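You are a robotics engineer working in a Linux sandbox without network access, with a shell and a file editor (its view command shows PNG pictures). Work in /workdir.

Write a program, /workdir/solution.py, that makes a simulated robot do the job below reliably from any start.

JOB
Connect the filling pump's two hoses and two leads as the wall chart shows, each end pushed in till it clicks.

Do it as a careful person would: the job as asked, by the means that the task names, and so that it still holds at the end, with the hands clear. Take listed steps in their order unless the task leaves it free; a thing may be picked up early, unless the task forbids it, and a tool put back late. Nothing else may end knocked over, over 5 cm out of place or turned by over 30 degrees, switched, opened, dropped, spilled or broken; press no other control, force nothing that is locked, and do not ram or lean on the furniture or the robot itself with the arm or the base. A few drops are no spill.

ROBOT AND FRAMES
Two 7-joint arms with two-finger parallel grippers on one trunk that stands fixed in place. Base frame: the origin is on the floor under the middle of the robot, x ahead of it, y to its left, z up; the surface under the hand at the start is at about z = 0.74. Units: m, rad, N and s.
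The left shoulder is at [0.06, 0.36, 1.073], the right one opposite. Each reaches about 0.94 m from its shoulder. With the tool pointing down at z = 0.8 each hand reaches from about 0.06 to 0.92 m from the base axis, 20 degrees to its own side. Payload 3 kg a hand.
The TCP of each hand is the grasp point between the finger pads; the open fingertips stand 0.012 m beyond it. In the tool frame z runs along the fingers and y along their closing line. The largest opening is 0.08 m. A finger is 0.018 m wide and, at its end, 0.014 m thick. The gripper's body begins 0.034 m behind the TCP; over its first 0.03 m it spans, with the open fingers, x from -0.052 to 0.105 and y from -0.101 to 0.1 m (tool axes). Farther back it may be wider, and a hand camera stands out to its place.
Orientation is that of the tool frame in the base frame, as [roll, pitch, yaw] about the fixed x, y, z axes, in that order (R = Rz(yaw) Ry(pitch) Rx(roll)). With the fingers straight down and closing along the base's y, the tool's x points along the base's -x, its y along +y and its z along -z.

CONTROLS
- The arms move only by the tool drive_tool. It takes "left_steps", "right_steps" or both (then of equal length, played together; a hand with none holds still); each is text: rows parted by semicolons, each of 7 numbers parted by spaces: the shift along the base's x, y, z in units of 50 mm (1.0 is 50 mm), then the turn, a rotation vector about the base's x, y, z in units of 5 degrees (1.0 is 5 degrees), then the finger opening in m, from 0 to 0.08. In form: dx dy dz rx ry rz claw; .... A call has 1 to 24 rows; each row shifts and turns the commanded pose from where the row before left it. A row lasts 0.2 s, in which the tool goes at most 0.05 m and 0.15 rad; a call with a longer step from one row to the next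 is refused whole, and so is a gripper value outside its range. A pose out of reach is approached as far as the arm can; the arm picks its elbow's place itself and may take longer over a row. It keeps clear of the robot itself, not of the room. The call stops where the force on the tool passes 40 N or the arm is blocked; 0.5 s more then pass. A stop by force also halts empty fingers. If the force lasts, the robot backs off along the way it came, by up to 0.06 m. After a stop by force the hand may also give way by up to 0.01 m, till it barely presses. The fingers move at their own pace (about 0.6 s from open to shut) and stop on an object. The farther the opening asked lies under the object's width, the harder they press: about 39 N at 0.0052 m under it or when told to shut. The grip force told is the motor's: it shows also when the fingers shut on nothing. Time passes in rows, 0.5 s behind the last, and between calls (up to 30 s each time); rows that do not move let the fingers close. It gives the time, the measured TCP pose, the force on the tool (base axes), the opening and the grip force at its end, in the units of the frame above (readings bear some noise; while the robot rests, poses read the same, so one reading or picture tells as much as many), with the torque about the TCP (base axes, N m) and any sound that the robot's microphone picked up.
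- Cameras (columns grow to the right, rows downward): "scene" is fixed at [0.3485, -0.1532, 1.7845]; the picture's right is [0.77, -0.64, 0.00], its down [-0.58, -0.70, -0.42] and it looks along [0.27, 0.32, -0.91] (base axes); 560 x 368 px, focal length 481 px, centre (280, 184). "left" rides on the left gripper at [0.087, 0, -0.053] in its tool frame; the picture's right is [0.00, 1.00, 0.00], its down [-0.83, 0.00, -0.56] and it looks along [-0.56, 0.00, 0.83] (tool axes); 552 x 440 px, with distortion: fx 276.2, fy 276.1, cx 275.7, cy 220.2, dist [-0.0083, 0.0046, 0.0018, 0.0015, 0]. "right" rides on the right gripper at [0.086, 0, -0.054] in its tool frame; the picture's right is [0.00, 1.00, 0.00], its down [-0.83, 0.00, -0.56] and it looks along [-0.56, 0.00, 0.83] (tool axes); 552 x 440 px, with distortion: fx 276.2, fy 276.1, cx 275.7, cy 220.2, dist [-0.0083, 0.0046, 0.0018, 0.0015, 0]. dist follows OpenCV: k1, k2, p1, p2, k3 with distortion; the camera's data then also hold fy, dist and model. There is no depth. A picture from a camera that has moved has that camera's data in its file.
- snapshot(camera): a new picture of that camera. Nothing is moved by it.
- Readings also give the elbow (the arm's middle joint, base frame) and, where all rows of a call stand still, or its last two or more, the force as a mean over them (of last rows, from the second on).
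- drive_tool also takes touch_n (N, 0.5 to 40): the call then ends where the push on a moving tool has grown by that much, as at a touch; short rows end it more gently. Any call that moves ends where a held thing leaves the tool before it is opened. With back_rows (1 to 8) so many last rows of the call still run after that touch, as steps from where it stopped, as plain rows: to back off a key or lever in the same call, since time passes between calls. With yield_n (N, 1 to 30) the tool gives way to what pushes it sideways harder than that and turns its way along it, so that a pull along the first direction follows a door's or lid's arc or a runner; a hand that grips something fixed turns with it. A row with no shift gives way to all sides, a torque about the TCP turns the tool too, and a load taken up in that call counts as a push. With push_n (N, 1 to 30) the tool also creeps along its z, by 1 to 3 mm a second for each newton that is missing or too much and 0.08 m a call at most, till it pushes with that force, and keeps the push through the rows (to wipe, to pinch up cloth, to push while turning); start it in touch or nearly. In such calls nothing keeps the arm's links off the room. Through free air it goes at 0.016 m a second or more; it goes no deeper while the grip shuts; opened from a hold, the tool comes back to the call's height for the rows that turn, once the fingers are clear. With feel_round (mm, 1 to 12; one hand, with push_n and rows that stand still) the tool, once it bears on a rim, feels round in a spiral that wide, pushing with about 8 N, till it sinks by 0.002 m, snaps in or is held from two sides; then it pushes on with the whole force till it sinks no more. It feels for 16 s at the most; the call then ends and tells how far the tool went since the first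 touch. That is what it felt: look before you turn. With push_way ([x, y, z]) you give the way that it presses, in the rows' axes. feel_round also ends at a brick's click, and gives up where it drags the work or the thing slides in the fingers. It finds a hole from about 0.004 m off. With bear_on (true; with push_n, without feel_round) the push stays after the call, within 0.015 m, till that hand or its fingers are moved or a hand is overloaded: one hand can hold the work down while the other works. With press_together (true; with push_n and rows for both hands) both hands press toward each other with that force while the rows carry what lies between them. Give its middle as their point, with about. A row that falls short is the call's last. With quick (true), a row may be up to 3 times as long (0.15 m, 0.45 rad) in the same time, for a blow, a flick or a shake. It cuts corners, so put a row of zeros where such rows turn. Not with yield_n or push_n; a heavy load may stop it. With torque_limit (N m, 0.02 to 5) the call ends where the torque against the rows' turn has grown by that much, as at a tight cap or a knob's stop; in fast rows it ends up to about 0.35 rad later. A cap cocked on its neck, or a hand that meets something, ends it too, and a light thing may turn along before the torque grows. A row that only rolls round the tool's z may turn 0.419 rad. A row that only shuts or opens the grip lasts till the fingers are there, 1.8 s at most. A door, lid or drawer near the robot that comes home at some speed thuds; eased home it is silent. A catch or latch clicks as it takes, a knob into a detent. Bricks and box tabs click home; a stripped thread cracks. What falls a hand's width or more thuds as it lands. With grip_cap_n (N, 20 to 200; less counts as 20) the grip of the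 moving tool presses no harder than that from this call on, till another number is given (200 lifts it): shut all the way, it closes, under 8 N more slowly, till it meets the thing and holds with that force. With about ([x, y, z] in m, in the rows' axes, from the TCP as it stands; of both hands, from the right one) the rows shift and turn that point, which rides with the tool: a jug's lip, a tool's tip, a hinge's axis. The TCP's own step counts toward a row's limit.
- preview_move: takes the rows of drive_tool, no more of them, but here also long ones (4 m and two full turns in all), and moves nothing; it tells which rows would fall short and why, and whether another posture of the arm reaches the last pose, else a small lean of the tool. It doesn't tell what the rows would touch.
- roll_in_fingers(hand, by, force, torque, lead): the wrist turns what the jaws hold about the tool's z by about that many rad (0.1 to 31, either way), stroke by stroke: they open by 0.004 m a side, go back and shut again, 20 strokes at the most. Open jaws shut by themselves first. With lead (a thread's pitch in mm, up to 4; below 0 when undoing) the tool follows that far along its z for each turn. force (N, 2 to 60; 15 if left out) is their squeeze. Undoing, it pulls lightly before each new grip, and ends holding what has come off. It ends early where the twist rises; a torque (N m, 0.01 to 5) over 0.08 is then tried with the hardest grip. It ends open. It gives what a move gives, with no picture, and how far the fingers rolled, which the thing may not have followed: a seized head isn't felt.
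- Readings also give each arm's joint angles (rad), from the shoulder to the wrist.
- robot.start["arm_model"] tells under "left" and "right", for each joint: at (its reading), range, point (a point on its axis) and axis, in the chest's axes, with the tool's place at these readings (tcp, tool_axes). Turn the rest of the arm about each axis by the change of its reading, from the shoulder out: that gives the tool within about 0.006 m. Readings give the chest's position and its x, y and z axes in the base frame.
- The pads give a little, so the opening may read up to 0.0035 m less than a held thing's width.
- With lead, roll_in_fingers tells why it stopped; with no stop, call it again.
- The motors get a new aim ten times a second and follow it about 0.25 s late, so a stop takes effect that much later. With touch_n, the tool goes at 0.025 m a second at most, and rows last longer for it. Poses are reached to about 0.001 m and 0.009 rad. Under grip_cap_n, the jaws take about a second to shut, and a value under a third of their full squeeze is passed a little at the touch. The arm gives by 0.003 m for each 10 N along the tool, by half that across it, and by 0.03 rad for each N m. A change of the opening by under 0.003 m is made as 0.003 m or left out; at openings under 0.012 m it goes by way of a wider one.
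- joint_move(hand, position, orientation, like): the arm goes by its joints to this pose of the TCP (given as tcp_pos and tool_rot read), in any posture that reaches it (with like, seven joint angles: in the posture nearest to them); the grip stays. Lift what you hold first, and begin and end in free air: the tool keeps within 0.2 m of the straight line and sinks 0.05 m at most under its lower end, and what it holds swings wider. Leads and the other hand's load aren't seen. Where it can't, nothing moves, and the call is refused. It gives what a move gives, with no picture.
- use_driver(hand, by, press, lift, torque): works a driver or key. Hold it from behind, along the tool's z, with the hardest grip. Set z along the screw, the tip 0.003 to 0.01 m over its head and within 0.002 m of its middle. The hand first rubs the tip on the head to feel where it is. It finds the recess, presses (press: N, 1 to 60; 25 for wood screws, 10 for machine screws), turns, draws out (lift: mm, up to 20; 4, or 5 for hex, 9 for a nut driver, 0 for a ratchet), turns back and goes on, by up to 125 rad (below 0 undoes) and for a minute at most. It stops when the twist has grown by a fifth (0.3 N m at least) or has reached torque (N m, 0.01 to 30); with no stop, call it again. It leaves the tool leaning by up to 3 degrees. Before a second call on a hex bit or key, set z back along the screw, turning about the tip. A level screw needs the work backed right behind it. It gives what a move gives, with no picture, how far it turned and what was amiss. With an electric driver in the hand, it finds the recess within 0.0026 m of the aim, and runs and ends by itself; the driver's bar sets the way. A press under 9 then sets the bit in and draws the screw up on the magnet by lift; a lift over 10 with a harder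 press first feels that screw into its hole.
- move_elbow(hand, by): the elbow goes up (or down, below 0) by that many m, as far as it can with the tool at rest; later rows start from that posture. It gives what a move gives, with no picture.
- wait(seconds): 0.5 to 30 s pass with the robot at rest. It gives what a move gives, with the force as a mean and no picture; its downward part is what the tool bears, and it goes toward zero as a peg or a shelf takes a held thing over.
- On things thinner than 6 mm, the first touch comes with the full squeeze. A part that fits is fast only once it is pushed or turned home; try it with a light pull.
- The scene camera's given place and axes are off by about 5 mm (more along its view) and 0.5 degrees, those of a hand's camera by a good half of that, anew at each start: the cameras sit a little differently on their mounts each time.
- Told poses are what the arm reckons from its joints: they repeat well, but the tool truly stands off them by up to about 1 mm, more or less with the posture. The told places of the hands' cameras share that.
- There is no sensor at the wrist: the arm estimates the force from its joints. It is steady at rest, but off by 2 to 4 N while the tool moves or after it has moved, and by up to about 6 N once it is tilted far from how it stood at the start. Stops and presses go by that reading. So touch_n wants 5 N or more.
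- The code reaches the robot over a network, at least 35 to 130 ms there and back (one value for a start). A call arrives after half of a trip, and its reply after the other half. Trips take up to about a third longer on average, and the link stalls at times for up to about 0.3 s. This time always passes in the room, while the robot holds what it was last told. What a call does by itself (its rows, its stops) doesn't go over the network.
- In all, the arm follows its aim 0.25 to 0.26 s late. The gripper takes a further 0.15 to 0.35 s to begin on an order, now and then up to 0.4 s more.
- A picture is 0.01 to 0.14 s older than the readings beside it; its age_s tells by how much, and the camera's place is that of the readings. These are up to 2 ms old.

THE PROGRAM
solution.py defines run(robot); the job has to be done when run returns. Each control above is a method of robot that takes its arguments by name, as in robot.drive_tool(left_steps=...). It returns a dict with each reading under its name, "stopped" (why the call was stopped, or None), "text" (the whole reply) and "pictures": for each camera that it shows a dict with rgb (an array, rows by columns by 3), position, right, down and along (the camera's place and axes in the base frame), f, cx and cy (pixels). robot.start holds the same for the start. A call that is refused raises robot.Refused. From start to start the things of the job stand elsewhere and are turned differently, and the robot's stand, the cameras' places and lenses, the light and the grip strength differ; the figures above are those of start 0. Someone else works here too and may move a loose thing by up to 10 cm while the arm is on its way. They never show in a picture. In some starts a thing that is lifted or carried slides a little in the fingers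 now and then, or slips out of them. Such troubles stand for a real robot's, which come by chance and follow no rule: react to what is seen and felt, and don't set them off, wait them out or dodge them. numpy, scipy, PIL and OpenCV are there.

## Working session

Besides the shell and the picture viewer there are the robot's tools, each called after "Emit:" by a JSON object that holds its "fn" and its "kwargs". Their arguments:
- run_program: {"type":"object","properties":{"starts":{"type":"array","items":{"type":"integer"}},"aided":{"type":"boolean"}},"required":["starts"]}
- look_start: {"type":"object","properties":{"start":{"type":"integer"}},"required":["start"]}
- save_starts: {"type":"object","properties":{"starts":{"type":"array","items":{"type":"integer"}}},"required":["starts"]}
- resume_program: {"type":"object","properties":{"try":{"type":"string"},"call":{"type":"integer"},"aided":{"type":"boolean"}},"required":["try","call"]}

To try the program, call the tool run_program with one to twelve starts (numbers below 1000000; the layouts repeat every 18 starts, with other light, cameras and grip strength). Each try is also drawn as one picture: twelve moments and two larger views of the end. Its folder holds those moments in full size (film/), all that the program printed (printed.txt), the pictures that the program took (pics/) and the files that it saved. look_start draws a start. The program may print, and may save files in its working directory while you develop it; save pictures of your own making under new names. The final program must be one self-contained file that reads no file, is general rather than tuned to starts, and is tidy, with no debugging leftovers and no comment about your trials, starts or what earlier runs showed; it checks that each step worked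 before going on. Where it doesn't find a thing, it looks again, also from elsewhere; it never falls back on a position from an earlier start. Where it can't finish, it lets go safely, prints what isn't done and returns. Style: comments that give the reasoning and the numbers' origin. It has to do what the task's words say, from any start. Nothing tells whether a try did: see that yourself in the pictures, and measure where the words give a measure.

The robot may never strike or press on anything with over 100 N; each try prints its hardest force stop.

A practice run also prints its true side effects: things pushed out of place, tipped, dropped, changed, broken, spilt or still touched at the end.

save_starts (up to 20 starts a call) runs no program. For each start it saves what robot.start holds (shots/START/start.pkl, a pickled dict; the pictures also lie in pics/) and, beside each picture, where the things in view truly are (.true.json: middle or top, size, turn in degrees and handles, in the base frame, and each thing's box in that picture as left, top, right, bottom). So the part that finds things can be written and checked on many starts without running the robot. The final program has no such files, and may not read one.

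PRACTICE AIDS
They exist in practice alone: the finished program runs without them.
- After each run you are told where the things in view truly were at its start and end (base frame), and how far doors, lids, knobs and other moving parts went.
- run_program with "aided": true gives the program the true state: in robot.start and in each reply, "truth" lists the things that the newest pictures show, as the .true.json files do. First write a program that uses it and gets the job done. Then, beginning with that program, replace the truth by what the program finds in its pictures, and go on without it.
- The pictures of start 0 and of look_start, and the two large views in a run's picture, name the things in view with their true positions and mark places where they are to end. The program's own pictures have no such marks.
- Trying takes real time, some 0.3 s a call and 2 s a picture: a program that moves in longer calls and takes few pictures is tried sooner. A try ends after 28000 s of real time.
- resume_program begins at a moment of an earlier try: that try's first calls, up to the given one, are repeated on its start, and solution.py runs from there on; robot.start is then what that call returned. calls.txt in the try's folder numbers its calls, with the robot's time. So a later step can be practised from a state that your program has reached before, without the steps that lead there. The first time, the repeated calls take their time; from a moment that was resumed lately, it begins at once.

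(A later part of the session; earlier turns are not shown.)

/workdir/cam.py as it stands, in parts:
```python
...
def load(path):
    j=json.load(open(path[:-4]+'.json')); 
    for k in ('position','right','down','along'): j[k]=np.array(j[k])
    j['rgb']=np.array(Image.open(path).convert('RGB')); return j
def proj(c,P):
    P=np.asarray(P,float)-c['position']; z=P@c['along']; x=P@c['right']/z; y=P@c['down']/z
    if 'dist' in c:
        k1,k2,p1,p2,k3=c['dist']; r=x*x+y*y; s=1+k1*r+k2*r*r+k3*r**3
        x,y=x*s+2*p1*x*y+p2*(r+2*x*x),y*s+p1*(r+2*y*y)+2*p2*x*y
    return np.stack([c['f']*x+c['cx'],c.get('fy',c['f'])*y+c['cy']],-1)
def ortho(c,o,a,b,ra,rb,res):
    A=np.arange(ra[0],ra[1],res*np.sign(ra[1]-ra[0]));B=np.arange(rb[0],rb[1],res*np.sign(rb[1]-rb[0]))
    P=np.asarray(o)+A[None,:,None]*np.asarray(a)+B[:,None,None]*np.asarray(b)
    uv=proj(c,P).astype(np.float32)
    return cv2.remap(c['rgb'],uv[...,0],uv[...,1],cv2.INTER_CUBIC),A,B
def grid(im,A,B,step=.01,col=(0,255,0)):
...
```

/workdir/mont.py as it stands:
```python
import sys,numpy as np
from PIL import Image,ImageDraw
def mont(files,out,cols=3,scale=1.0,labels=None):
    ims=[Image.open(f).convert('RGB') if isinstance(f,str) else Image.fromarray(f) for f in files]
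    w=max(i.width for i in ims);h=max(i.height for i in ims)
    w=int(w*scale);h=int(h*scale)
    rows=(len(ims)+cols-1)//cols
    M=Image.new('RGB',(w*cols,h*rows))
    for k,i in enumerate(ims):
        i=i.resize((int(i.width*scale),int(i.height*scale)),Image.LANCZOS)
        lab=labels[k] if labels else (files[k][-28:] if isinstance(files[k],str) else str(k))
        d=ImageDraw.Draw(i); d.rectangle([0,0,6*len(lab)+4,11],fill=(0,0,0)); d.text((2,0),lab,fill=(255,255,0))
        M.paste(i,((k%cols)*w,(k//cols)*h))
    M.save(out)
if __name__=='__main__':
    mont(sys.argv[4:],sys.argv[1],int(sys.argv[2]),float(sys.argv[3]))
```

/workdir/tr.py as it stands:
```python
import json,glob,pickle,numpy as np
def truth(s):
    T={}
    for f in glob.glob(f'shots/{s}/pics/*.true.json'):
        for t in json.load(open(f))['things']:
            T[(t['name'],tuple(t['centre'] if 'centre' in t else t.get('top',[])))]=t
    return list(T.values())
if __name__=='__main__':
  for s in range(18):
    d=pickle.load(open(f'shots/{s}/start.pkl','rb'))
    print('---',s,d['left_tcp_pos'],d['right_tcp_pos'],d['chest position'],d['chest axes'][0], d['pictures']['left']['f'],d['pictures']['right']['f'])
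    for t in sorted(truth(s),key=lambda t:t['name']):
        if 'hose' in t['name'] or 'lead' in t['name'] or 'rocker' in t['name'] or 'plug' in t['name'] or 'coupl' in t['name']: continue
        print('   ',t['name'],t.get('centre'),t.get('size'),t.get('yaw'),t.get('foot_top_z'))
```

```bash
        return View(self.robot.snapshot(camera=self.name)["pictures"][self.name], self.lens_offset)


def drive(ways, step=0.045, rest=0, **options):
    """Take each hand straight by its (shift, turn), all together. Returns whether a click was heard."""
    count = int(max(max(np.linalg.norm(shift) / step, np.linalg.norm(turn) / 0.13) for shift, turn in ways.values())) + 1
    shares = [1 / count] * count + [0] * rest
    clicked = False
    for first in range(0, len(shares), 24):
        rows = {}
        for hand, (shift, turn) in ways.items():
            way = np.append(shift / 0.05, np.degrees(turn) / 5)
            rows[hand.name + "_steps"] = ";".join(" ".join(f"{value:.5f}" for value in (*way * share, hand.opening))
                                                  for share in shares[first:first + 24])
        reply = hand.robot.drive_tool(**rows, **options)
        clicked |= any(line.startswith("heard") and ("snap" in line or "click" in line)
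                       for line in reply["text"].splitlines())
        for hand in ways:
            hand.read(reply)
        if reply["stopped"]:
            break
    return clicked


# ---------------------------------------------------------------- seeing

class View:
    """A hand camera's picture, with the camera's place corrected by `offset` (in its own axes)."""

    def __init__(self, picture, offset):
        self.rgb = picture["rgb"].astype(np.float32)
        self.axes = np.array([picture["right"], picture["down"], picture["along"]], float)
        self.origin = np.array(picture["position"], float) + offset @ self.axes
        self.focal = np.array([picture["f"], picture.get("fy", picture["f"])])
        self.centre = np.array([picture["cx"], picture["cy"]])
        self.dist = np.array(picture.get("dist", np.zeros(5)), float)
        # In the logarithm, a contrast is the same in bright and in dim light.
        self.log_grey = np.log(cv2.GaussianBlur(self.rgb.mean(2), (0, 0), 0.7) + 4)

    def project(self, points):
        """Pixel (column, row) of each point; points behind the camera fall outside the picture."""
        local = (np.asarray(points) - self.origin) @ self.axes.T
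        x, y = np.moveaxis(local[..., :2] / np.maximum(local[..., 2:], 1e-3), -1, 0).clip(-2, 2)
        k1, k2, p1, p2, k3 = self.dist
        r = x * x + y * y
        s = 1 + r * (k1 + r * (k2 + r * k3))
        bent = [x * s + 2 * p1 * x * y + p2 * (r + 2 * x * x), y * s + p1 * (r + 2 * y * y) + 2 * p2 * x * y]
        return np.stack(bent, -1) * self.focal + self.centre

    def sample(self, image, points):
        """The image's values at a two-dimensional array of points in the room."""
        uv = self.project(points).astype(np.float32)
        return cv2.remap(image, uv[..., 0], uv[..., 1], cv2.INTER_LINEAR, borderMode=cv2.BORDER_REPLICATE)

    def shows(self, points):
        """Whether the points are in the part of the picture that the hand's own fingers leave free."""
        u, v = np.moveaxis(self.project(points), -1, 0)
        return (u > 3) & (u < self.rgb.shape[1] - 4) & (v > 3) & (v < PAD_ROW - 16)


def lattice(xs, ys, zs):
    """A two-dimensional array of points; one of the three coordinates is a single number."""
    return np.squeeze(np.stack(np.meshgrid(xs, ys, zs, indexing="ij"), -1))


# A camera that sits exactly as told shows the outer tip corners of the wide-open pads in this row
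# and this far apart (px), at this depth (m).
PAD_ROW, PAD_SPAN, PAD_DEPTH = 301.5, 281.0, 0.098


def pad_corner(grey, outward):
    """Pixel of the outer corner at the tip of one black finger pad."""
    steps = np.arange(5.0, 23.0)
    # Points on the tip edge and on the slanting outer edge, each with the way out of the pad.
    edges = [(np.outer(steps, [-outward, 0]), np.array([0, -1.0])),
             (np.outer(steps + 5, [0.53 * outward, 1]), np.array([outward, 0.0]))]

    def brightness(corner, edge, out):
        uv = corner[..., None, :] + edge[0] + np.asarray(out)[..., None, None] * edge[1]
        return ndimage.map_coordinates(grey, [uv[..., 1], uv[..., 0]], order=1).mean(-1)

    span = np.arange(-24.0, 25.0)
    corners = np.stack(np.meshgrid(grey.shape[1] / 2 + outward * PAD_SPAN / 2 + span, PAD_ROW + span), -1)
    rise = np.prod([np.log(brightness(corners, e, 2) / brightness(corners, e, -2)).clip(0) for e in edges], 0)
    corner = corners[np.unravel_index(rise.argmax(), rise.shape)]
    across = np.arange(-4, 4.1, 0.25)
    for edge in edges * 2:
        profile = brightness(corner, edge, across)
        half = (profile[:4].mean() + profile[-4:].mean()) / 2
        corner = corner + edge[1] * np.interp(half, np.maximum.accumulate(profile), across)
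    return corner


def lens_offset(views):
    """How far a camera sits off its told place (some 3 mm), from where it sees its own finger pads."""
    # In the lightest of several pictures only the pads stay dark, whatever lay behind them.
    grey = np.max([cv2.GaussianBlur(v.rgb.mean(2), (0, 0), 0.6) / np.median(v.rgb) for v in views], 0) + 0.02
    one, other = pad_corner(grey, -1), pad_corner(grey, 1)
    view = views[0]
    seen = np.append(((one + other) / 2 - view.centre) / view.focal, 1) * PAD_SPAN / (other[0] - one[0])
    told = np.array([0, (PAD_ROW - view.centre[1]) / view.focal[1], 1])
    return PAD_DEPTH * (told - seen)


# A circle on a socket's nut: outside the widest hole (9 mm), inside the nut's flats (16 mm).
NUT_RING = 0.0062 * np.array([[0, np.cos(a), np.sin(a)] for a in np.arange(12) * np.pi / 6])


def hole_score(view, points):
    """How much darker each point is than nearly all of the nut that would ring a socket there."""
    ring = np.sort([view.sample(view.log_grey, points + r) for r in NUT_RING], 0)
    return ring[1] - view.sample(view.log_grey, points)


def face_colour(views, place):
    view = min(views, key=lambda v: abs(v.origin[1] - place[1]))
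    beside = place + lattice(0, [-0.023, -0.019, -0.015, 0.015, 0.019, 0.023], [-0.004, 0, 0.004])
    bench = np.median(view.rgb[:100], (0, 1))
    r, g, b = np.median(view.sample(view.rgb, beside), (0, 1)) / bench
    if b < 0.55 * g:
        return "yellow"
    if r < 0.6 * g:
        return "teal"
    return "black" if g < 0.45 else "grey"


def find_holes(views):
    """(place, face colour) of all that looks like a socket, the likeliest first.

    Letters and screws can pass for one in a single picture, but they are at other heights, so
    pictures taken from different places don't agree on where they cut the sockets' plane."""
    xs, ys = np.arange(0.52, 0.92, 0.0015), np.arange(-0.45, 0.75, 0.0015)
    grid = lattice(xs, ys, SOCKET_Z)
    total, seen = np.zeros((2,) + grid.shape[:2])
    for view in views:
        near = np.abs(ys - view.origin[1]) < 0.2
        score = hole_score(view, grid[:, near])
        score = 0.3 * score + 0.7 * ndimage.maximum_filter(score, (5, 3))     # views may disagree by 2 mm
        shown = view.shows(grid[:, near])
        total[:, near] += shown * score.clip(0, 0.8)
        seen[:, near] += shown
    score = ndimage.gaussian_filter(total / np.maximum(seen, 2), 0.8)
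    peaks = np.argwhere((score == ndimage.maximum_filter(score, 15)) & (score > 0.25))
    return [(grid[i, j], face_colour(views, grid[i, j])) for i, j in sorted(peaks, key=lambda p: -score[tuple(p)])]


def sight_hole(view, expected):
    """The middle of the hole within 6 mm of `expected`, from close by; None if there is none."""
    span = np.arange(-0.012, 0.012, 0.00025)
    grid = expected + lattice(0, span, span)
    off = np.linalg.norm(grid - expected, axis=-1)
    score = np.where(off < 0.006, ndimage.gaussian_filter(hole_score(view, grid), 3), 0)
    if score.max() < 0.3:
        return None
    middle = grid[np.unravel_index(score.argmax(), score.shape)]
    grey = np.exp(view.sample(view.log_grey, grid))
    for _ in range(3):
        off = np.linalg.norm(grid - middle, axis=-1)
        dark, light = np.median(grey[off < 0.001]), np.percentile(grey[(off > 0.0055) & (off < 0.007)], 25)
        weight = np.clip((light - grey) / (light - dark) * 2.5 - 1, 0, 1) * (off < 0.0058)
        middle = np.tensordot(weight, grid, 2) / weight.sum()
    return middle


def likeness(rgb, cord, light):
    """0 to 1: how like the cord white-balanced pixels are, with 0.5 at its edge.

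    `light` is the bench's brightness at the spot, so that shadows count for nothing."""
    r, g, b = np.moveaxis(rgb, -1, 0)
    excess = {"red": r - np.maximum(g, b), "blue": b - r, "yellow": np.minimum(r, g) - b,
              "black": light - rgb.max(-1)}[cord.colour]
    return np.clip((excess / light / cord.level - 0.25) / 0.4, 0, 1).astype(np.float32)


@dataclass(eq=False)
class Plug:
    cord: Cord
    centre: np.ndarray          # of its body
    yaw: float                  # the way its pin points
    pitch: float = 0.0          # pin up
    fit: float = 1.0            # the share of its outline that the worst picture bears out

    @property
    def lift(self):
        return self.centre[2] - BENCH_Z - self.cord.radius

    def refined(self, views):
        """The pose at which the body's surface falls best on the cord's colour in all views."""
        cord = self.cord
        views = [view for view in views if view.shows(self.centre + lattice([-0.02, 0.02], [-0.02, 0.02], 0)).all()]
        if not views:
            return Plug(cord, self.centre, self.yaw, fit=0)
        around = self.centre + lattice(*[np.arange(-0.035, 0.036, 0.005)] * 2, -cord.radius)
        maps, weights = [], []
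        for view in views:
            pixels = view.focal[0] / np.linalg.norm(view.origin - self.centre)
            bench = np.percentile(view.sample(view.rgb, around), 60, (0, 1))
            maps.append(cv2.GaussianBlur(likeness(view.rgb / bench, cord, 1), (0, 0), 0.0009 * pixels))
            weights.append(pixels)
        surface = np.array([[[along, cord.radius * np.cos(a), cord.radius * np.sin(a)] for a in np.arange(12) * np.pi / 6]
                            for along in BODY * np.array([-0.5, -0.45, -0.2, 0.2, 0.45, 0.5])])

        def pose(values):
            # In mm: shift in x and y, swing of the ends, and how far each end is off the bench.
            x, y, swing, front, rear = values / 1000
            height = BENCH_Z + cord.radius + (abs(front) + abs(rear)) / 2
            return (np.array([self.centre[0] + x, self.centre[1] + y, height]),
                    self.yaw + 2 * swing / BODY, np.arctan((abs(front) - abs(rear)) / BODY))

        def cover(values):
            centre, yaw, pitch = pose(values)
            points = centre + surface @ Rotation.from_euler("ZY", [yaw, -pitch]).as_matrix().T
            return [view.sample(image, points).mean() for view, image in zip(views, maps)]

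        def cost(values):
            return 0.003 * np.abs(values[3:]).sum() - np.average(cover(values), weights=weights)

        values = np.zeros(5)
        for size in (3.0, 1.0):
            simplex = values + np.vstack([np.zeros(5), size * np.eye(5)])
            values = minimize(cost, values, method="Nelder-Mead",
                              options={"initial_simplex": simplex, "xatol": 0.05, "fatol": 1e-4}).x
        return Plug(cord, *pose(values), fit=min(cover(values)))


class Bench:
    """The cords as seen from above, each colour on its own map."""
    CELL = 0.001

    def __init__(self, views, cords, face_x, middle_y):
        self.views, self.face_x, self.middle_y = views, face_x, middle_y
        xs = np.arange(face_x - BENCH_DEPTH + 0.004, face_x - 0.002, self.CELL)
        ys = middle_y + np.arange(-BENCH_HALF_WIDTH - 0.04, BENCH_HALF_WIDTH + 0.04, self.CELL)
        self.corner = np.array([xs[0], ys[0]])
        grid = lattice(xs, ys, BENCH_Z + 0.005)
        nearest = np.full(grid.shape[:2], np.inf)
        self.rgb = np.ones(grid.shape, np.float32)
        for view in views:
            shown = view.shows(grid)
            flat = view.sample(cv2.GaussianBlur(view.rgb, (0, 0), 0.6), grid)
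            distance = np.where(shown, np.linalg.norm(grid - view.origin, axis=-1), np.inf)
            better = distance < nearest
            self.rgb[better] = flat[better] / np.median(flat[shown][::7], 0)
            nearest = np.minimum(nearest, distance)
        # A closing wider than any plug leaves the bare bench with its shadows.
        light = cv2.morphologyEx(cv2.blur(self.rgb.min(2), (3, 3)), cv2.MORPH_CLOSE, np.ones((31, 31), np.uint8))
        light = np.maximum(cv2.blur(light, (7, 7)), 0.4)
        self.maps = {cord: likeness(self.rgb, cord, light) for cord in cords}

    def read(self, image, points):
        index = (np.asarray(points)[..., :2] - self.corner) / self.CELL
        return ndimage.map_coordinates(image, np.moveaxis(index, -1, 0), order=1)

    def others(self, cord):
        return np.max([image for other, image in self.maps.items() if other is not cord], 0)

    def find_plugs(self, cord):
        """The cord's loose plugs: bodies wider than the cord, with it behind and none of it ahead."""
        image = cv2.resize(self.maps[cord], None, fx=0.5, fy=0.5, interpolation=cv2.INTER_AREA)
        i, j = np.mgrid[-17:18, -17:18] * 2 * self.CELL
        yaws, scores = np.radians(np.arange(0, 360, 10)), []
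        for yaw in yaws:
            along, aside = i * np.cos(yaw) + j * np.sin(yaw), np.abs(j * np.cos(yaw) - i * np.sin(yaw))
            beside = np.abs(along) < BODY / 2
            zones = ((1.0, beside & (aside < cord.radius) & (aside > cord.radius - 0.003)),
                     (-0.8, beside & (aside > cord.radius + 0.003) & (aside < cord.radius + 0.008)),
                     (-0.6, (np.abs(along - BODY / 2 - 0.009) < 0.006) & (aside < 0.005)),
                     (0.3, (np.abs(along + BODY / 2 + 0.009) < 0.006) & (aside < 0.0025)))
            kernel = sum(weight * zone / zone.sum() for weight, zone in zones).astype(np.float32)
            scores.append(cv2.filter2D(image, -1, kernel, borderType=cv2.BORDER_CONSTANT))
        best, which = np.max(scores, 0), np.argmax(scores, 0)
        beyond = int(0.05 / (2 * self.CELL))        # the maps' margins show the neighbouring tables
        best[:, :beyond] = best[:, -beyond:] = 0
        plugs = []
        while len(plugs) < 2 and best.max() > 0.6:
            row, column = np.unravel_index(best.argmax(), best.shape)
            place = self.corner + (2 * np.array([row, column]) + 0.5) * self.CELL
            yaw = yaws[which[row, column]]
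            plug = Plug(cord, np.append(place, BENCH_Z + cord.radius), yaw).refined(self.views)
            if plug.fit > 0.35:
                plugs.append(plug)
            reach = np.array([np.sin(yaw), np.cos(yaw)]) * 0.022 / (2 * self.CELL)
            ends = [tuple(np.round([column, row] + side * reach).astype(int).tolist()) for side in (-1, 1)]
            cv2.line(best, *ends, 0, 11)
        return plugs

    def trace(self, plug, step=0.008):
        """(distance from the body's middle, place, way toward the plug) along the cord behind a plug."""
        image = cv2.GaussianBlur(self.maps[plug.cord], (0, 0), 1.5)
        place, yaw, trail = plug.centre - BODY / 2 * heading(plug.yaw), plug.yaw, []
        for distance in np.arange(BODY / 2 + step, 0.25, step):
            turns = np.radians(np.arange(-40, 41, 4))
            ahead = place - heading(yaw + turns)[:, None] * np.arange(0.004, 0.021, 0.004)[:, None]
            score = self.read(image, ahead).mean(1) - 0.1 * np.abs(turns)
            if score.max() < 0.15:
                break
            yaw += turns[score.argmax()]
            place = place - step * heading(yaw)
            if self.read(image, place[None])[0] > 0.35:
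                trail.append((distance, place, yaw))
        return trail

    def covered(self, image, place, yaw, along, aside):
        """The fullest spot of a map under two strips, one to each side of the line through `place`."""
        a, b = np.meshgrid(np.linspace(*along, 9), np.outer([-1, 1], np.linspace(*aside, 8)))
        return self.read(image, place + a[..., None] * heading(yaw) + b[..., None] * heading(yaw + np.pi / 2)).max()

    def free_spot(self, cord, near, socket, behind=0.0):
        """Where to lay a plug so that the whole hand fits round it, whichever way it points."""
        clear = cv2.distanceTransform((self.others(cord) < 0.5).astype(np.uint8), cv2.DIST_L2, 3) * self.CELL
        spots = lattice(self.face_x - np.arange(0.14 + behind, BENCH_DEPTH - 0.05, 0.005),
                        self.middle_y + np.arange(-0.33, 0.33, 0.005), BENCH_Z).reshape(-1, 3)
        cost = (np.linalg.norm(spots - near, axis=1) + 0.4 * np.linalg.norm(spots - socket.place, axis=1)
                + 12 * np.maximum(0.045 - self.read(clear, spots), 0))
        for other in cord.sockets:
            if other.taken:     # the cord must still reach, with some to spare for its bends
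                cost += 20 * np.maximum(np.linalg.norm(spots - other.place, axis=1) - cord.length + 0.04, 0)
        return spots[cost.argmin()]


# ---------------------------------------------------------------- the job

HIGH = 1.01                     # fingertips clear of the tallest thing, the nozzle's pipe (0.966)
CARRY = BENCH_Z + 0.075         # a carried plug clears the cords that hang from the sockets
TURN_ROOM = 0.125               # from the faces: the palm (0.101 to each side) can swing round here


@dataclass(eq=False)
class Grip:
    place: np.ndarray           # of the TCP when the fingertips are on the bench
    yaw: float
    tilt: float
    opening: float
    behind: float = None        # along the cord from the body's middle; None: fit for plugging in

    @property
    def rotation(self):
        return attitude(self.yaw, self.tilt)


class Job:
    def __init__(self, robot):
        self.robot = robot
        self.hands = [Hand(robot, "left"), Hand(robot, "right")]
        self.devices, self.cords = wall_chart()
        self.sockets = [socket for device in self.devices for socket in device.sockets]
        self.face_x = self.middle_y = self.bench = None
        self.failed_grips = []

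    def work(self):
        self.calibrate()
        self.line_up()
        for _ in range(45):
            self.survey()
            if all(socket.taken for socket in self.sockets):
                break
            self.next_step()
        self.put_back()

    # ------------------------------------------------------------ looking

    def sweep(self, x, z, tilt, left_ys, apart):
        """Pictures from both hands, which go along the bench side by side with open fingers."""
        views = {hand: [] for hand in self.hands}
        rotation = attitude(0, tilt)
        for y in left_ys:
            ways = {}
            for hand, hand_y in zip(self.hands, (y, y - apart)):
                hand.opening = 0.08
                ways[hand] = np.array([x, hand_y, z]) - hand.position, turn_between(hand.rotation, rotation)
            drive(ways)
            for hand in self.hands:
                views[hand].append(hand.look())
        return views

    def sweep_faces(self, x=0.58, z=0.96):
        # From here the smallest hole (4 mm) is about four pixels wide, and each is in three pictures.
        return self.sweep(x, z, np.radians(25), (0.56, 0.44, 0.32, 0.20), 0.44)

    def calibrate(self):
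        self.face_views = []
        for hand, views in self.sweep_faces().items():
            hand.lens_offset = lens_offset(views)
            for view in views:
                view.origin += hand.lens_offset @ view.axes
            self.face_views += views

    def find_sockets(self):
        """Update the place of every open socket; the devices are told by their faces and their order."""
        for x, z in ((0.58, 0.96), (0.62, 0.97), (0.53, 0.95)):
            views = self.face_views or sum(self.sweep_faces(x, z).values(), [])
            self.face_views = None
            places = self.name_holes(find_holes(views))
            if places is not None:
                for socket, place in places.items():
                    socket.place = place
                return
        raise GiveUp("not every socket could be found")

    def name_holes(self, holes):
        can, unit, pump, box, nozzle = self.devices
        places = {}
        for device in (unit, box, nozzle, can, pump):
            wanted = [socket for socket in device.sockets if not socket.taken]
            found = [place for place, colour in holes if colour == device.face_colour]
            if device.face_colour == "grey":
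                left, right = (places.get(d.sockets[0], d.sockets[0].place)[1] for d in (unit, box))
                low, high = (left + 0.06, left + 0.3) if device is can else (right + 0.05, left - 0.05)
                found = [place for place in found if low < place[1] < high]
            found = sorted(found[:len(wanted)], key=lambda place: -place[1])
            if len(found) < len(wanted):
                return None
            pitches = np.diff([device.sockets.index(socket) for socket in wanted]) * PORT_PITCH
            if any(abs(np.linalg.norm(a - b) - pitch) > 0.006 for a, b, pitch in zip(found, found[1:], pitches)):
                return None
            places.update(zip(wanted, found))
        return places

    def survey(self):
        views = self.sweep(self.face_x - BENCH_DEPTH + 0.08, BENCH_Z + 0.29, np.radians(6),
                           self.middle_y + np.array([0.11, 0.31]), 0.42)
        self.bench = Bench(sum(views.values(), []), self.cords, self.face_x, self.middle_y)

    # ------------------------------------------------------------ the hands' places

    def hand_for(self, y):
        return self.hands[0] if y > 0.05 else self.hands[1]

    def above(self, place, rotation):
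        """A pose in free air from which the hand can go straight down toward `place`."""
        limit = (self.face_x or place[0] + 0.05) - 0.16
        return np.array([min(place[0], limit), place[1], HIGH]), rotation

    def rise(self, hand):
        """Back up to free air, and out of any cramped posture."""
        hand.move(*self.above(hand.position, hand.rotation))
        pose = hand.position.copy(), attitude(0, 0)
        room, joints = hand.arm.posture([pose])
        hand.jump(pose, joints)

    def make_way(self, worker):
        for hand in self.hands:
            pose = np.array([0.36, 0.52 * hand.side, 1.06]), attitude(0, 0)
            if hand is not worker and not hand.is_at(pose[0], 0.02):
                hand.move(*pose)

    # ------------------------------------------------------------ the devices

    def line_up(self):
        """Slide every device that still has an open socket square against the rail."""
        self.find_sockets()
        front = {device: device.middle[0] for device in self.devices}
        loose = [device for device in self.devices if not all(socket.taken for socket in device.sockets)
                 and (self.face_x is None or max(abs(s.place[0] - self.face_x) for s in device.sockets) > 0.004)]
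        for device in loose:
            device.stood_at = front[device]
        for _ in range(15):
            if not loose:
                break
            # The palm is wider than a device, so none may be pushed far behind its neighbours.
            device = min(loose, key=front.get)
            index = self.devices.index(device)
            beside = [d for d in self.devices[max(index - 1, 0):index + 2] if d is not device and d in loose]
            limit = min([front[d] + (0.016 if d.tall else 0.032) for d in beside] + [front[device] + 0.13])
            front[device], at_rail = self.push(device, front[device], limit)
            if at_rail:
                loose.remove(device)
        pushed = [front[device] for device in self.devices]
        if loose or np.ptp(pushed) > 0.006:
            raise GiveUp("the devices would not line up at the rail")
        self.face_x = float(np.median(pushed))
        self.find_sockets()
        for socket in self.sockets:
            socket.place[0] = self.face_x
        if self.middle_y is None:
            self.middle_y = np.mean([device.middle[1] for device in self.devices])

    def push(self, device, front, limit):
        """Push a device back with a fingertip to each side of its middle. Returns (its face's x, at the rail)."""
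        # Leaning 42 degrees, the fingertips lead all else on the hand, 0.0147 ahead of the TCP,
        # and meet the face at the sockets' height, too low to tip the can.
        lead, rotation = 0.0147, attitude(0, np.radians(42))
        start = np.array([front - lead - 0.025, device.middle[1], SOCKET_Z + 0.018])
        hand = self.hand_for(start[1])
        self.make_way(hand)
        top = self.above(start, rotation)
        hand.enter([top, (start - 0.03 * X, rotation), (start + 0.1 * X, rotation)])
        hand.opening = 0.03
        hand.move(start - 0.03 * X, rotation)
        hand.move(start, rotation)
        # 14 N is twice what any device slides at. It takes 5 mm more of travel to build up.
        hand.shift((limit - lead - hand.position[0]) * X, step=0.005, touch_n=14)
        result = hand.position[0] + lead, hand.stopped
        hand.shift(-0.05 * X)
        hand.move(*top)
        return result

    def put_back(self):
        pass

    # ------------------------------------------------------------ choosing

    def fits(self, grip):
        """Whether the hand can come straight down to the grip without meeting a device or a seated plug."""
        rotation = grip.rotation
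        if (grip.place + HAND_CORNERS @ rotation.T)[:, 0].max() > self.face_x - 0.007:
            return False
        seated = np.array([socket.place - out * X for socket in self.sockets if socket.taken
                           for out in (0.01, 0.025, 0.04, 0.055)]).reshape(-1, 3)
        return all(distance_to_hand(seated, grip.place + up * Z, rotation) > 0.014 for up in (0, 0.02, 0.04))

    def with_opening(self, cord, place, yaw, tilt, narrowest, behind=None):
        """The grip with the fingers on bare bench and no other cord between them, or None."""
        place = np.append(place[:2], BENCH_Z + tip_depth(tilt))
        if any(np.linalg.norm(place - old.place) < 0.006 and abs(wrap(yaw - old.yaw)) < 0.2 for old in self.failed_grips):
            return None
        others = self.bench.others(cord)
        anything = np.maximum(others, self.bench.maps[cord])
        tips = (-0.010, 0.012)      # the stretch over which a leaning fingertip is lower than a hose
        for opening in narrowest + np.array([0.006, 0, 0.014, 0.024]):
            grip = Grip(place, wrap(yaw), tilt, opening, behind)
            if (opening <= 0.07 and self.bench.covered(others, place, yaw, tips, (0, opening / 2)) < 0.5
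                    and self.bench.covered(anything, place, yaw, tips, (opening / 2, opening / 2 + 0.016)) < 0.5):
                return grip if self.fits(grip) else None
        return None

    def true_grips(self, plug):
        """Grips from which the plug can go straight into its socket: it must lie flat on the bench."""
        if plug.lift > 0.003 or abs(plug.pitch) > np.radians(6):
            return
        place = plug.centre - (GRIP_BACK - BODY / 2) * heading(plug.yaw)
        for skew in np.radians([0, 15, -15]):       # the pads turn the plug square as they shut
            grip = self.with_opening(plug.cord, place, plug.yaw + skew, TILT, 2 * plug.cord.radius + 0.009 + 0.03 * abs(skew))
            if grip:
                yield grip

    def rough_grips(self, plug):
        """Grips that only serve to move the plug: on its body or on the cord, the nearest first."""
        holds = [(0.0, plug.centre, plug.yaw)] + self.bench.trace(plug)[1::2]
        choices = [(behind + 0.05 * abs(skew) + 0.01 * abs(wrap(yaw + skew + flip)), behind, place, yaw + skew + flip, skew)
                   for behind, place, yaw in holds for skew in np.radians([0, 25, -25, 45, -45, 60, -60])
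                   for flip in (0, np.pi) if abs(wrap(yaw + skew + flip)) < 1.8 and (behind or abs(skew) < 0.8)]
        for _, behind, place, yaw, skew in sorted(choices, key=lambda choice: choice[0]):
            width = 2 * plug.cord.radius if not behind else plug.cord.radius
            for tilt in np.radians([8, 26]):
                grip = self.with_opening(plug.cord, place, yaw, tilt,
                                         width / np.cos(skew) + 0.022 * abs(np.tan(skew)) + 0.008, behind)
                if grip:
                    yield grip
                    break

    def way_to_socket(self, place, rotation, socket):
        """Poses from a grip at `place` to the socket: up, out to where the palm can swing, across, in."""
        square = attitude(0, TILT)
        lane = np.array([self.face_x - TURN_ROOM, socket.place[1], CARRY])
        poses = [(np.append(place[:2], CARRY), rotation)]
        if place[0] > lane[0]:
            poses.append((np.array([lane[0], 0.8 * place[1] + 0.2 * lane[1], CARRY]), rotation))
        return poses + [(lane, square), (socket.place + [-GRIP_BACK, 0, 0.008], square)]

    def way_to_spot(self, grip, spot):
        """Poses from a rough grip to a free spot, turning the pin toward the devices on the way."""
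        turned = attitude(np.clip(grip.yaw, -0.7, 0.7), grip.tilt)
        low = np.append(spot[:2], grip.place[2])
        half = (grip.place + low) / 2 if grip.place[0] < self.face_x - TURN_ROOM else np.array(
            [self.face_x - TURN_ROOM, (grip.place[1] + low[1]) / 2, low[2]])
        return [(grip.place + 0.04 * Z, grip.rotation), (half + 0.04 * Z, grip.rotation), (low + 0.04 * Z, turned), (low, turned)]

    def who_can(self, grip, onward):
        """The hand that can make the grip and go on through the poses, with its whole way; or None."""
        poses = [self.above(grip.place, grip.rotation), (grip.place + 0.09 * Z, grip.rotation), (grip.place, grip.rotation)] + onward
        first = self.hand_for((grip.place[1] + onward[-1][0][1]) / 2)
        for hand in sorted(self.hands, key=lambda hand: hand is not first):
            if hand.arm.posture(poses)[0] > 0.06:
                return hand, poses
        return None

    def next_step(self):
        ends = []
        for cord in self.cords:
            plugs = sorted(self.bench.find_plugs(cord)[:len(cord.open_sockets)], key=lambda plug: -plug.centre[1]) if cord.open_sockets else []
            for plug in plugs:
                if len(plugs) == len(cord.open_sockets):
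                    socket = cord.open_sockets[plugs.index(plug)]
                else:
                    socket = min(cord.open_sockets, key=lambda s: abs(s.place[1] - plug.centre[1]))
                # Best first: an end that won't drag its cord's other plug about, and that lies
                # near the devices, where the loops of the connected cords would come to cover it.
                drag = sum(max(np.linalg.norm(other.centre - socket.place) - cord.length + 0.05, 0)
                           for other in plugs if other is not plug)
                ends.append((2 * drag + 0.5 * (self.face_x - plug.centre[0]) + 0.15 * socket.misses, plug, socket))
        if not ends:
            raise GiveUp("no loose plug is to be seen")
        ends.sort(key=lambda end: end[0])
        for cost, plug, socket in ends:
            if cost > ends[0][0] + 0.12:
                break
            for grip in self.true_grips(plug):
                plan = self.who_can(grip, self.way_to_socket(grip.place, grip.rotation, socket))
                if plan:
                    return self.connect(*plan, grip, plug, socket)
        for cost, plug, socket in ends:
            for count, grip in enumerate(self.rough_grips(plug)):
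                spot = self.bench.free_spot(plug.cord, grip.place, socket, min(grip.behind, 0.08))
                plan = self.who_can(grip, self.way_to_spot(grip, spot))
                if plan:
                    return self.relocate(*plan, grip, plug)
                if count > 6:
                    break
        raise GiveUp("no plug can be reached")

    # ------------------------------------------------------------ handling the plugs

    def hover(self, hand, poses, grip):
        """Come down over a grip; returns two pictures taken on the way."""
        self.make_way(hand)
        hand.enter(poses)
        hand.opening = grip.opening
        views = []
        for height in (0.09, 0.04):
            hand.move(grip.place + height * Z, grip.rotation)
            views.append(hand.look())
        return views

    def touch_down(self, hand, place, rotation):
        """Lower the fingertips onto the bench. Returns whether they got there."""
        hand.move(place + 0.012 * Z, rotation, step=0.005, touch_n=6)
        for _ in range(2):      # the force reading is rough enough to stop a move in free air
            hand.move(place - 0.005 * Z, rotation, step=0.002, touch_n=5)
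            if hand.position[2] < place[2] + 0.002:
                return True
        return False

    def grasp(self, hand, grip):
        """Shut on what is at the grip. Returns how far the TCP is above the bench, or None."""
        if not self.touch_down(hand, grip.place, grip.rotation):
            self.failed_grips.append(grip)
            return None
        bench = hand.position[2] - tip_depth(grip.tilt)
        hand.shift(0.001 * Z)
        hand.set_fingers(0)
        return hand.position[2] - bench

    def let_go(self, hand, width):
        """Open just enough not to push anything aside, and leave upward."""
        hand.set_fingers(max(hand.gap, width) + 0.010)
        hand.shift(0.05 * Z)
        self.rise(hand)

    def holds_plug(self, hand, cord):
        return abs(hand.gap - 2 * cord.radius) < 0.0016

    def relocate(self, hand, poses, grip, plug):
        cord = plug.cord
        print(f"{cord.name}: moving a plug to a free spot")
        views = self.hover(hand, poses, grip)
        spot = np.append(grip.place[:2], BENCH_Z + cord.radius / 2) + lattice(*[np.arange(-0.004, 0.0041, 0.001)] * 2, 0)
        view = views[0]
        bench = np.median(view.rgb[:280], (0, 1))
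        if view.shows(spot).all() and likeness(view.sample(view.rgb, spot) / bench, cord, 1).max() < 0.5:
            return self.rise(hand)
        if self.grasp(hand, grip) is not None:
            if hand.gap > 0.0015:
                for pose in poses[3:-1]:
                    hand.move(*pose, step=0.02)
                self.touch_down(hand, *poses[-1])
                hand.shift(0.001 * Z)
            else:
                self.failed_grips.append(grip)
        self.let_go(hand, 0.008)

    def connect(self, hand, poses, grip, plug, socket):
        cord = plug.cord
        print(f"{cord.name}: taking a plug to {socket.name}")
        seen = plug.refined(self.hover(hand, poses, grip) + self.bench.views)
        if seen.fit < 0.35 or np.linalg.norm(seen.centre - plug.centre) > 0.006:
            return self.rise(hand)      # it has been moved: survey again
        grip.place[:2] = (seen.centre - (GRIP_BACK - BODY / 2) * heading(seen.yaw))[:2]
        grip.yaw += wrap(seen.yaw - plug.yaw)
        height = self.grasp(hand, grip)
        if height is None or not self.holds_plug(hand, cord):
            self.failed_grips.append(grip)
            return self.let_go(hand, 2 * cord.radius)
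        # From the TCP to the middle of the body's front, with the hand turned toward the devices.
        front = np.array([(seen.centre - hand.position) @ heading(seen.yaw) + BODY / 2, 0, cord.radius - height])
        self.on_grasp(hand, seen, front)
        for pose in self.way_to_socket(hand.position, hand.rotation, socket)[:-1]:
            hand.move(*pose, step=0.02)
            if not self.holds_plug(hand, cord):
                break
        else:
            if self.plug_in(hand, socket, front):
                socket.taken = True
                print(f"{cord.name}: clicked into {socket.name}")
                hand.set_fingers(2 * cord.radius + 0.010)
                hand.shift(np.array([-0.015, 0, 0.04]))
                return self.rise(hand)
        socket.misses += 1
        self.lay_down(hand, socket)

    def on_grasp(self, *a): pass
    def on_aim(self, *a): pass

    def plug_in(self, hand, socket, front):
        cord, square = socket.cord, attitude(0, TILT)
        # With the hand 20 mm low, the camera sees the socket over the plug, between the fingers.
        hand.move(socket.place - front - (cord.pin + 0.02) * X - 0.02 * Z, square, step=0.02)
        hole = sight_hole(hand.look(), socket.place - 0.001 * X)
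        if hole is None:
            return False
        home = np.array([self.face_x, hole[1], hole[2]]) - front
        for offset in (0, 0.0025, -0.0025):
            start = home - (cord.pin + 0.005) * X + offset * Z
            hand.settle(start, square)
            self.on_aim(hand, socket, hole, front)
            hand.shift(0.012 * X, step=0.002, touch_n=9)
            if hand.position[0] > home[0] - cord.pin + 0.0035:
                clicked = hand.shift((home[0] + 0.007 - hand.position[0]) * X, step=0.002, touch_n=24)
                if clicked:
                    return True
            hand.shift((start[0] - hand.position[0]) * X, step=0.01)
            if not self.holds_plug(hand, cord):
                break
        return False

    def lay_down(self, hand, socket):
        """Put what the hand still holds on a free spot, where it will lie flat for a new grip."""
        if hand.gap > 0.0015:
            lane = np.array([min(hand.position[0], self.face_x - TURN_ROOM), hand.position[1], CARRY])
            hand.move(lane, step=0.02)
            spot = self.bench.free_spot(socket.cord, np.append(lane[:2], BENCH_Z), socket) + tip_depth(TILT) * Z
            hand.move(spot + 0.04 * Z, attitude(0, TILT), step=0.02)
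            self.touch_down(hand, spot, attitude(0, TILT))
            hand.shift(0.001 * Z)
        self.let_go(hand, 2 * socket.cord.radius)


def run(robot):
    job = Job(robot)
    try:
        job.work()
    except GiveUp as reason:
        print("Stopped:", reason)
    job.make_way(None)
    for socket in job.sockets:
        if not socket.taken:
            print(f"Not done: the {socket.cord.name} is not in {socket.name}.")
E
cat > tail.py <<'E'


# ======== development hooks ========
import sys as _sys, time as _time, traceback as _tb
_sys.path.insert(0,'/workdir')
import rec as _rec
np.set_printoptions(precision=1,suppress=True,linewidth=200)
_run=run; _LOG=[]; _R=[None]
def _log(*a): _LOG.append('%4d '%len(getattr(_R[0],'log',[]) if not hasattr(_R[0],'i') else range(_R[0].i+1))+' '.join(str(x) for x in a))
print_=print
def print(*a): _log(*a)
def _tp(cord,near):
    T=getattr(_R[0],'truth',None) if not hasattr(_R[0],'i') else None
    n=cord.colour+(' coupling' if 'hose' in cord.name else ' plug')
    if not T or n not in T: return None
    return min(T[n],key=lambda t:np.linalg.norm(np.array(t['centre'])-near))
def _og(s,hand,seen,front):
    t=_tp(seen.cord,seen.centre); hand.look(); t2=_tp(seen.cord,seen.centre)
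    m='   grasp %s yaw %.0f lift %.1f pitch %.1f fit %.2f front %s gap %.1f'%(hand.name[0],np.degrees(wrap(seen.yaw)),seen.lift*1e3,np.degrees(seen.pitch),seen.fit,front*1e3,hand.gap*1e3)
    if t:
        e=seen.centre+heading(seen.yaw)*seen.cord.pin/2-t['centre']; m+=' err along/side/z %s tilt %s z %.0f -> %s z %.0f'%(np.array([e@heading(seen.yaw),e@heading(seen.yaw+np.pi/2),e[2]])*1e3,t['tilt'],(t['centre'][2]-.74)*1e3,t2['tilt'],(t2['centre'][2]-.74)*1e3)
    _log(m)
def _oa(s,hand,socket,hole,front):
    hand.look(); t=_tp(socket.cord,hand.position)
    m='   aim hole-survey %s'%((hole-socket.place)*1e3)
    if t: m+=' true-believed %s true z-790 %.0f tilt %s'%((t['centre']-(hand.position+front+(socket.cord.pin/2-.015)*X))*1e3,t['centre'][2]*1e3-790,t['tilt'])
    _log(m)
Job.on_grasp=_og; Job.on_aim=_oa
def _wrapm(name,f):
    old=getattr(Job,name)
    def g(s,*a,**k):
        r=old(s,*a,**k); f(s,r,*a,**k); return r
    setattr(Job,name,g)
_wrapm('push',lambda s,r,d,f,l:_log('push',d.name,'%.4f -> %.4f'%(f,r[0]),r[1]))
_wrapm('grasp',lambda s,r,h,g:_log('   grip',h.name[0],g.place*1e3,'yaw %.0f tilt %.0f open %.0f behind %s'%(np.degrees(g.yaw),np.degrees(g.tilt),g.opening*1e3,g.behind and round(g.behind,3)),'height',r and round(r*1e3,1),'z %.1f gap %.1f'%(h.position[2]*1e3,h.gap*1e3)))
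_N=[0]
def _sv(s,r):
    _N[0]+=1
    if not hasattr(_R[0],'i'): cv2.imwrite('bench%02d.jpg'%_N[0],(np.clip(s.bench.rgb[...,::-1]*.8,0,1)*255).astype(np.uint8))
    _log('survey',_N[0])
_wrapm('survey',_sv)
_drive=drive
def drive(ways,*a,**k):
    p0={h:h.position.copy() for h in ways}
    c=_drive(ways,*a,**k)
    for h,(d,w) in ways.items():
        e=h.position-p0[h]-d
        if k.get('touch_n',0) in(9,24) : _log('      push',k['touch_n'],'to face %.1f'%((h.position[0]-_J[0].face_x)*1e3),'stopped',h.stopped,'click',c,'gap %.1f'%(h.gap*1e3))
        elif 'touch_n' not in k and (h.stopped or np.linalg.norm(e)>.006 and np.linalg.norm(d)>0): _log('      !! move',h.name,'short',e*1e3,'at',h.position*1e3,'stopped',h.stopped)
    return c
_J=[None]; _init=Job.__init__
def _ji(s,r): _J[0]=s; _init(s,r)
Job.__init__=_ji
def run(robot):
    r=robot if hasattr(type(robot),'_out') else _rec.Rec(robot); _R[0]=r; t0=_time.process_time()
    if r is not robot: r.__dict__['i_']=0
    try: _run(r)
    except Exception: _log(_tb.format_exc()); print_(_tb.format_exc()[-700:])
    finally:
        if r is not robot: r.save(); open('dev.txt','w').write('\n'.join(_LOG)+'\n')
    print_('clicks',sum('clicked into' in l for l in _LOG),'takes',sum('taking' in l for l in _LOG),'moves',sum('moving a plug' in l for l in _LOG),'aims',sum(' aim ' in l for l in _LOG),'odd',sum('!!' in l for l in _LOG),'cpu %.0f'%(_time.process_time()-t0),[l for l in _LOG if 'Stopped' in l or 'Not done' in l][:2])
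E
sed -i "s/hasattr(_R\[0\],'i')/isinstance(_R[0],_rec.Replay)/g" tail.py
cat > mk.sh <<'E'
cd /workdir; cat sol.py tail.py > solution.py; python3 -c "import solution"
E
sh mk.sh; cat > t7.py <<'E'
from sol import *
import rec,time
np.set_printoptions(precision=3,suppress=True,linewidth=190)
class R: pass
for s in range(18,27):
    log=rec.load(f'runs/009_start{s}'); r=R(); r.start=log[0][2]; j=Job(r); V=[];S=[]
    TT={(t['name'],tuple(t['centre'])):t for n,k,d in log for t in d.get('truth',[])}.values()
    for h in('left','right'):
        ps=[rec.pic(d,h) for n,k,d in log[1:] if h in d['pictures']]
        off=lens_offset([View(p,np.zeros(3)) for p in ps[:4]]); V+=[View(p,off) for p in ps[4:]]; S+=[View(p,off) for p in ps[:4]]
    j.face_views=S; j.find_sockets(); j.face_x=.771 if s in(21,24,25) else .721; j.middle_y=np.mean([d.middle[1] for d in j.devices])
    j.bench=Bench(V,j.cords,j.face_x,j.middle_y)
    for c in j.cords:
        for m in j.bench.maps.values(): m[int((min(d.middle[0] for d in j.devices)+.012-j.bench.corner[0])*1000):]=0
    t0=time.time(); print(s,end=' ')
    for c in j.cords:
        for p in j.bench.find_plugs(c):
            t=min((t for t in TT if t['name'] in(c.colour+' plug',c.colour+' coupling')),key=lambda t:np.linalg.norm(t['centre']-p.centre))
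            e=p.centre+heading(p.yaw)*c.pin/2-t['centre']
            print('%s%.2f(%.0f,%.0f,%.0f;%.0f/%d)%s'%(c.colour[:3],p.fit,e@heading(p.yaw)*1e3,e@heading(p.yaw+1.57)*1e3,e[2]*1e3,np.degrees(p.pitch),90-t['tilt'],'D' if list(j.true_grips(p)) else 'r%.0f'%(1e3*next(j.rough_grips(p),Grip(0,0,0,0,9)).behind)),end=' ')
    t1=time.time()
    j.connect=lambda h,poses,g,p,so:print('-> connect',h.name,so.name,end=' '); j.relocate=lambda h,poses,g,p:print('-> move',h.name,p.cord.name,end=' ')
    j.next_step(); print('%.1f %.1f'%(t1-t0,time.time()-t1))
E
python3 t7.py
```

```text
18 blu0.74(-1,-1,-1;-0/3)r0 blu0.72(1,-1,-0;0/0)D red0.71(-2,-2,-0;-0/0)D red0.65(0,2,0;-1/0)D bla0.85(-2,-1,-1;-0/2)r47 bla0.77(-1,1,1;-2/0)r0 yel0.75(-1,1,1;4/0)r9000 yel0.79(-1,-2,0;-0/0)r0 -> connect right pump OUT 2.8 2.6
19 blu0.72(1,0,-0;-0/0)r0 blu0.73(-2,-1,-0;-0/0)D red0.71(-2,-1,-0;-0/0)r0 red0.72(0,1,0;-1/0)D bla0.84(-2,-2,0;-0/0)r175 bla0.89(1,1,0;0/0)r31 yel0.79(1,0,0;-0/0)D yel0.75(-4,-2,0;0/0)r9000 -> connect right start box SIGNAL 2.5 1.7
20 blu0.69(-4,1,-0;0/1)D blu0.71(-3,0,-0;0/0)D red0.65(-3,2,-0;0/0)r127 red0.68(-5,1,1;-4/0)D bla0.87(-4,1,2;-7/0)r0 bla0.90(-3,-0,-1;3/7)r9000 yel0.79(-1,1,1;6/2)D yel0.84(-103,25,0;-0/0)r9000 -> connect right pump IN 2.9 2.6
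21 blu0.73(-1,0,-0;-0/0)D blu0.70(0,-0,-0;-0/0)D red0.68(1,-0,0;-2/0)D red0.67(-4,0,-0;-0/0)r0 bla0.88(-0,0,0;-0/0)D bla0.90(-1,0,0;0/0)r31 yel0.75(-1,-0,0;-1/0)D yel0.73(-4,1,0;-0/0)r0 -> connect right start box SIGNAL 1.9 1.6
22 blu0.72(-0,1,-0;-0/0)D blu0.70(-2,-1,-0;-0/1)D red0.78(-4,-0,8;-29/0)r0 red0.66(-1,-1,-0;0/0)r47 bla0.89(-1,-1,0;-0/0)D bla0.86(0,1,0;-0/0)r31 yel0.81(-1,1,-1;-0/3)r207 yel0.78(-2,-2,0;0/0)r127 -> connect left pump IN 2.3 2.0
23 blu0.74(0,2,1;-3/0)r0 blu0.73(-4,-2,-0;-0/0)D red0.80(-3,0,6;-23/0)r0 red0.69(-3,-1,-0;0/0)r47 bla0.87(1,1,0;-0/0)D bla0.90(-4,-2,0;-0/0)D yel0.86(-1,1,4;-15/0)r0 yel0.80(-4,0,2;7/0)r239 -> connect left pump POWER 2.4 1.5
24 blu0.73(-2,-2,-0;-0/0)D blu0.69(0,-1,3;-13/0)r0 red0.72(-2,-2,-0;-0/0)D red0.73(2,0,1;-17/1)r103 bla0.81(1,1,0;0/0)D bla0.87(-2,-1,0;-0/0)D yel0.77(1,-0,1;-3/0)r0 yel0.76(-5,-1,0;-0/0)r0 -> connect left pump OUT 1.9 1.6
25 blu0.71(-2,0,-0;-0/0)D blu0.72(-2,-0,4;-14/0)r0 red0.81(-2,1,6;-22/0)r0 red0.71(-1,0,-0;-0/0)r127 bla0.88(-2,1,0;-0/0)D bla0.91(-3,2,-6;3/-1)r0 yel0.93(-63,65,2;6/0)r9000 yel0.79(-0,1,0;-0/0)r31 -> connect left 12 V unit DC 1.6 1.5
26 blu0.71(-3,-1,-0;-0/0)D blu0.69(-1,1,-0;0/0)D red0.70(-3,-1,-1;-0/0)D red0.75(-0,0,-1;0/0)D bla0.90(-2,-2,0;-0/0)r9000 bla0.85(-1,2,0;-0/0)D yel1.00(70,162,0;-0/0)r9000 yel0.77(-4,-3,1;-2/0)D -> connect right start box SIGNAL 1.5 2.1
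```

```bash
cd /workdir; cat > t8.py <<'E'
from cam import *
from mont import mont
import glob,rec
from tr import truth
ims=[];lab=[]
def add(f,c,name):
    cam=load(f); im,A,B=ortho(cam,[c[0],c[1],c[2]],[0,1,0],[1,0,0],(-.045,.045),(-.025,.025),.00017); ims.append(grid(im,A,B,.005)); lab.append(name)
for s,run in((16,'006_start16'),):
    for t in truth(s):
        if 'plug' in t['name'] or 'coupling' in t['name']:
            best=None
            for f in glob.glob(f'runs/{run}/pics/0*_[lr]*.png')+glob.glob('runs/007_start16/pics/0[56]*_[lr]*.png'):
                cam=load(f); uv=proj(cam,t['centre']); d=np.array(t['centre'])-cam['position']
                if 40<uv[0]<510 and 15<uv[1]<280 and d@cam['along']>0:
                    k=np.linalg.norm(d)**3/d[2]**2
                    if best is None or k<best[0]: best=k,f
            if best: add(best[1],t['centre'],t['name']+' %.2f'%best[0])
mont(ims[:6],'v/a.png',3,1,lab)
E
python3 t8.py
```

```text
(no output)
```

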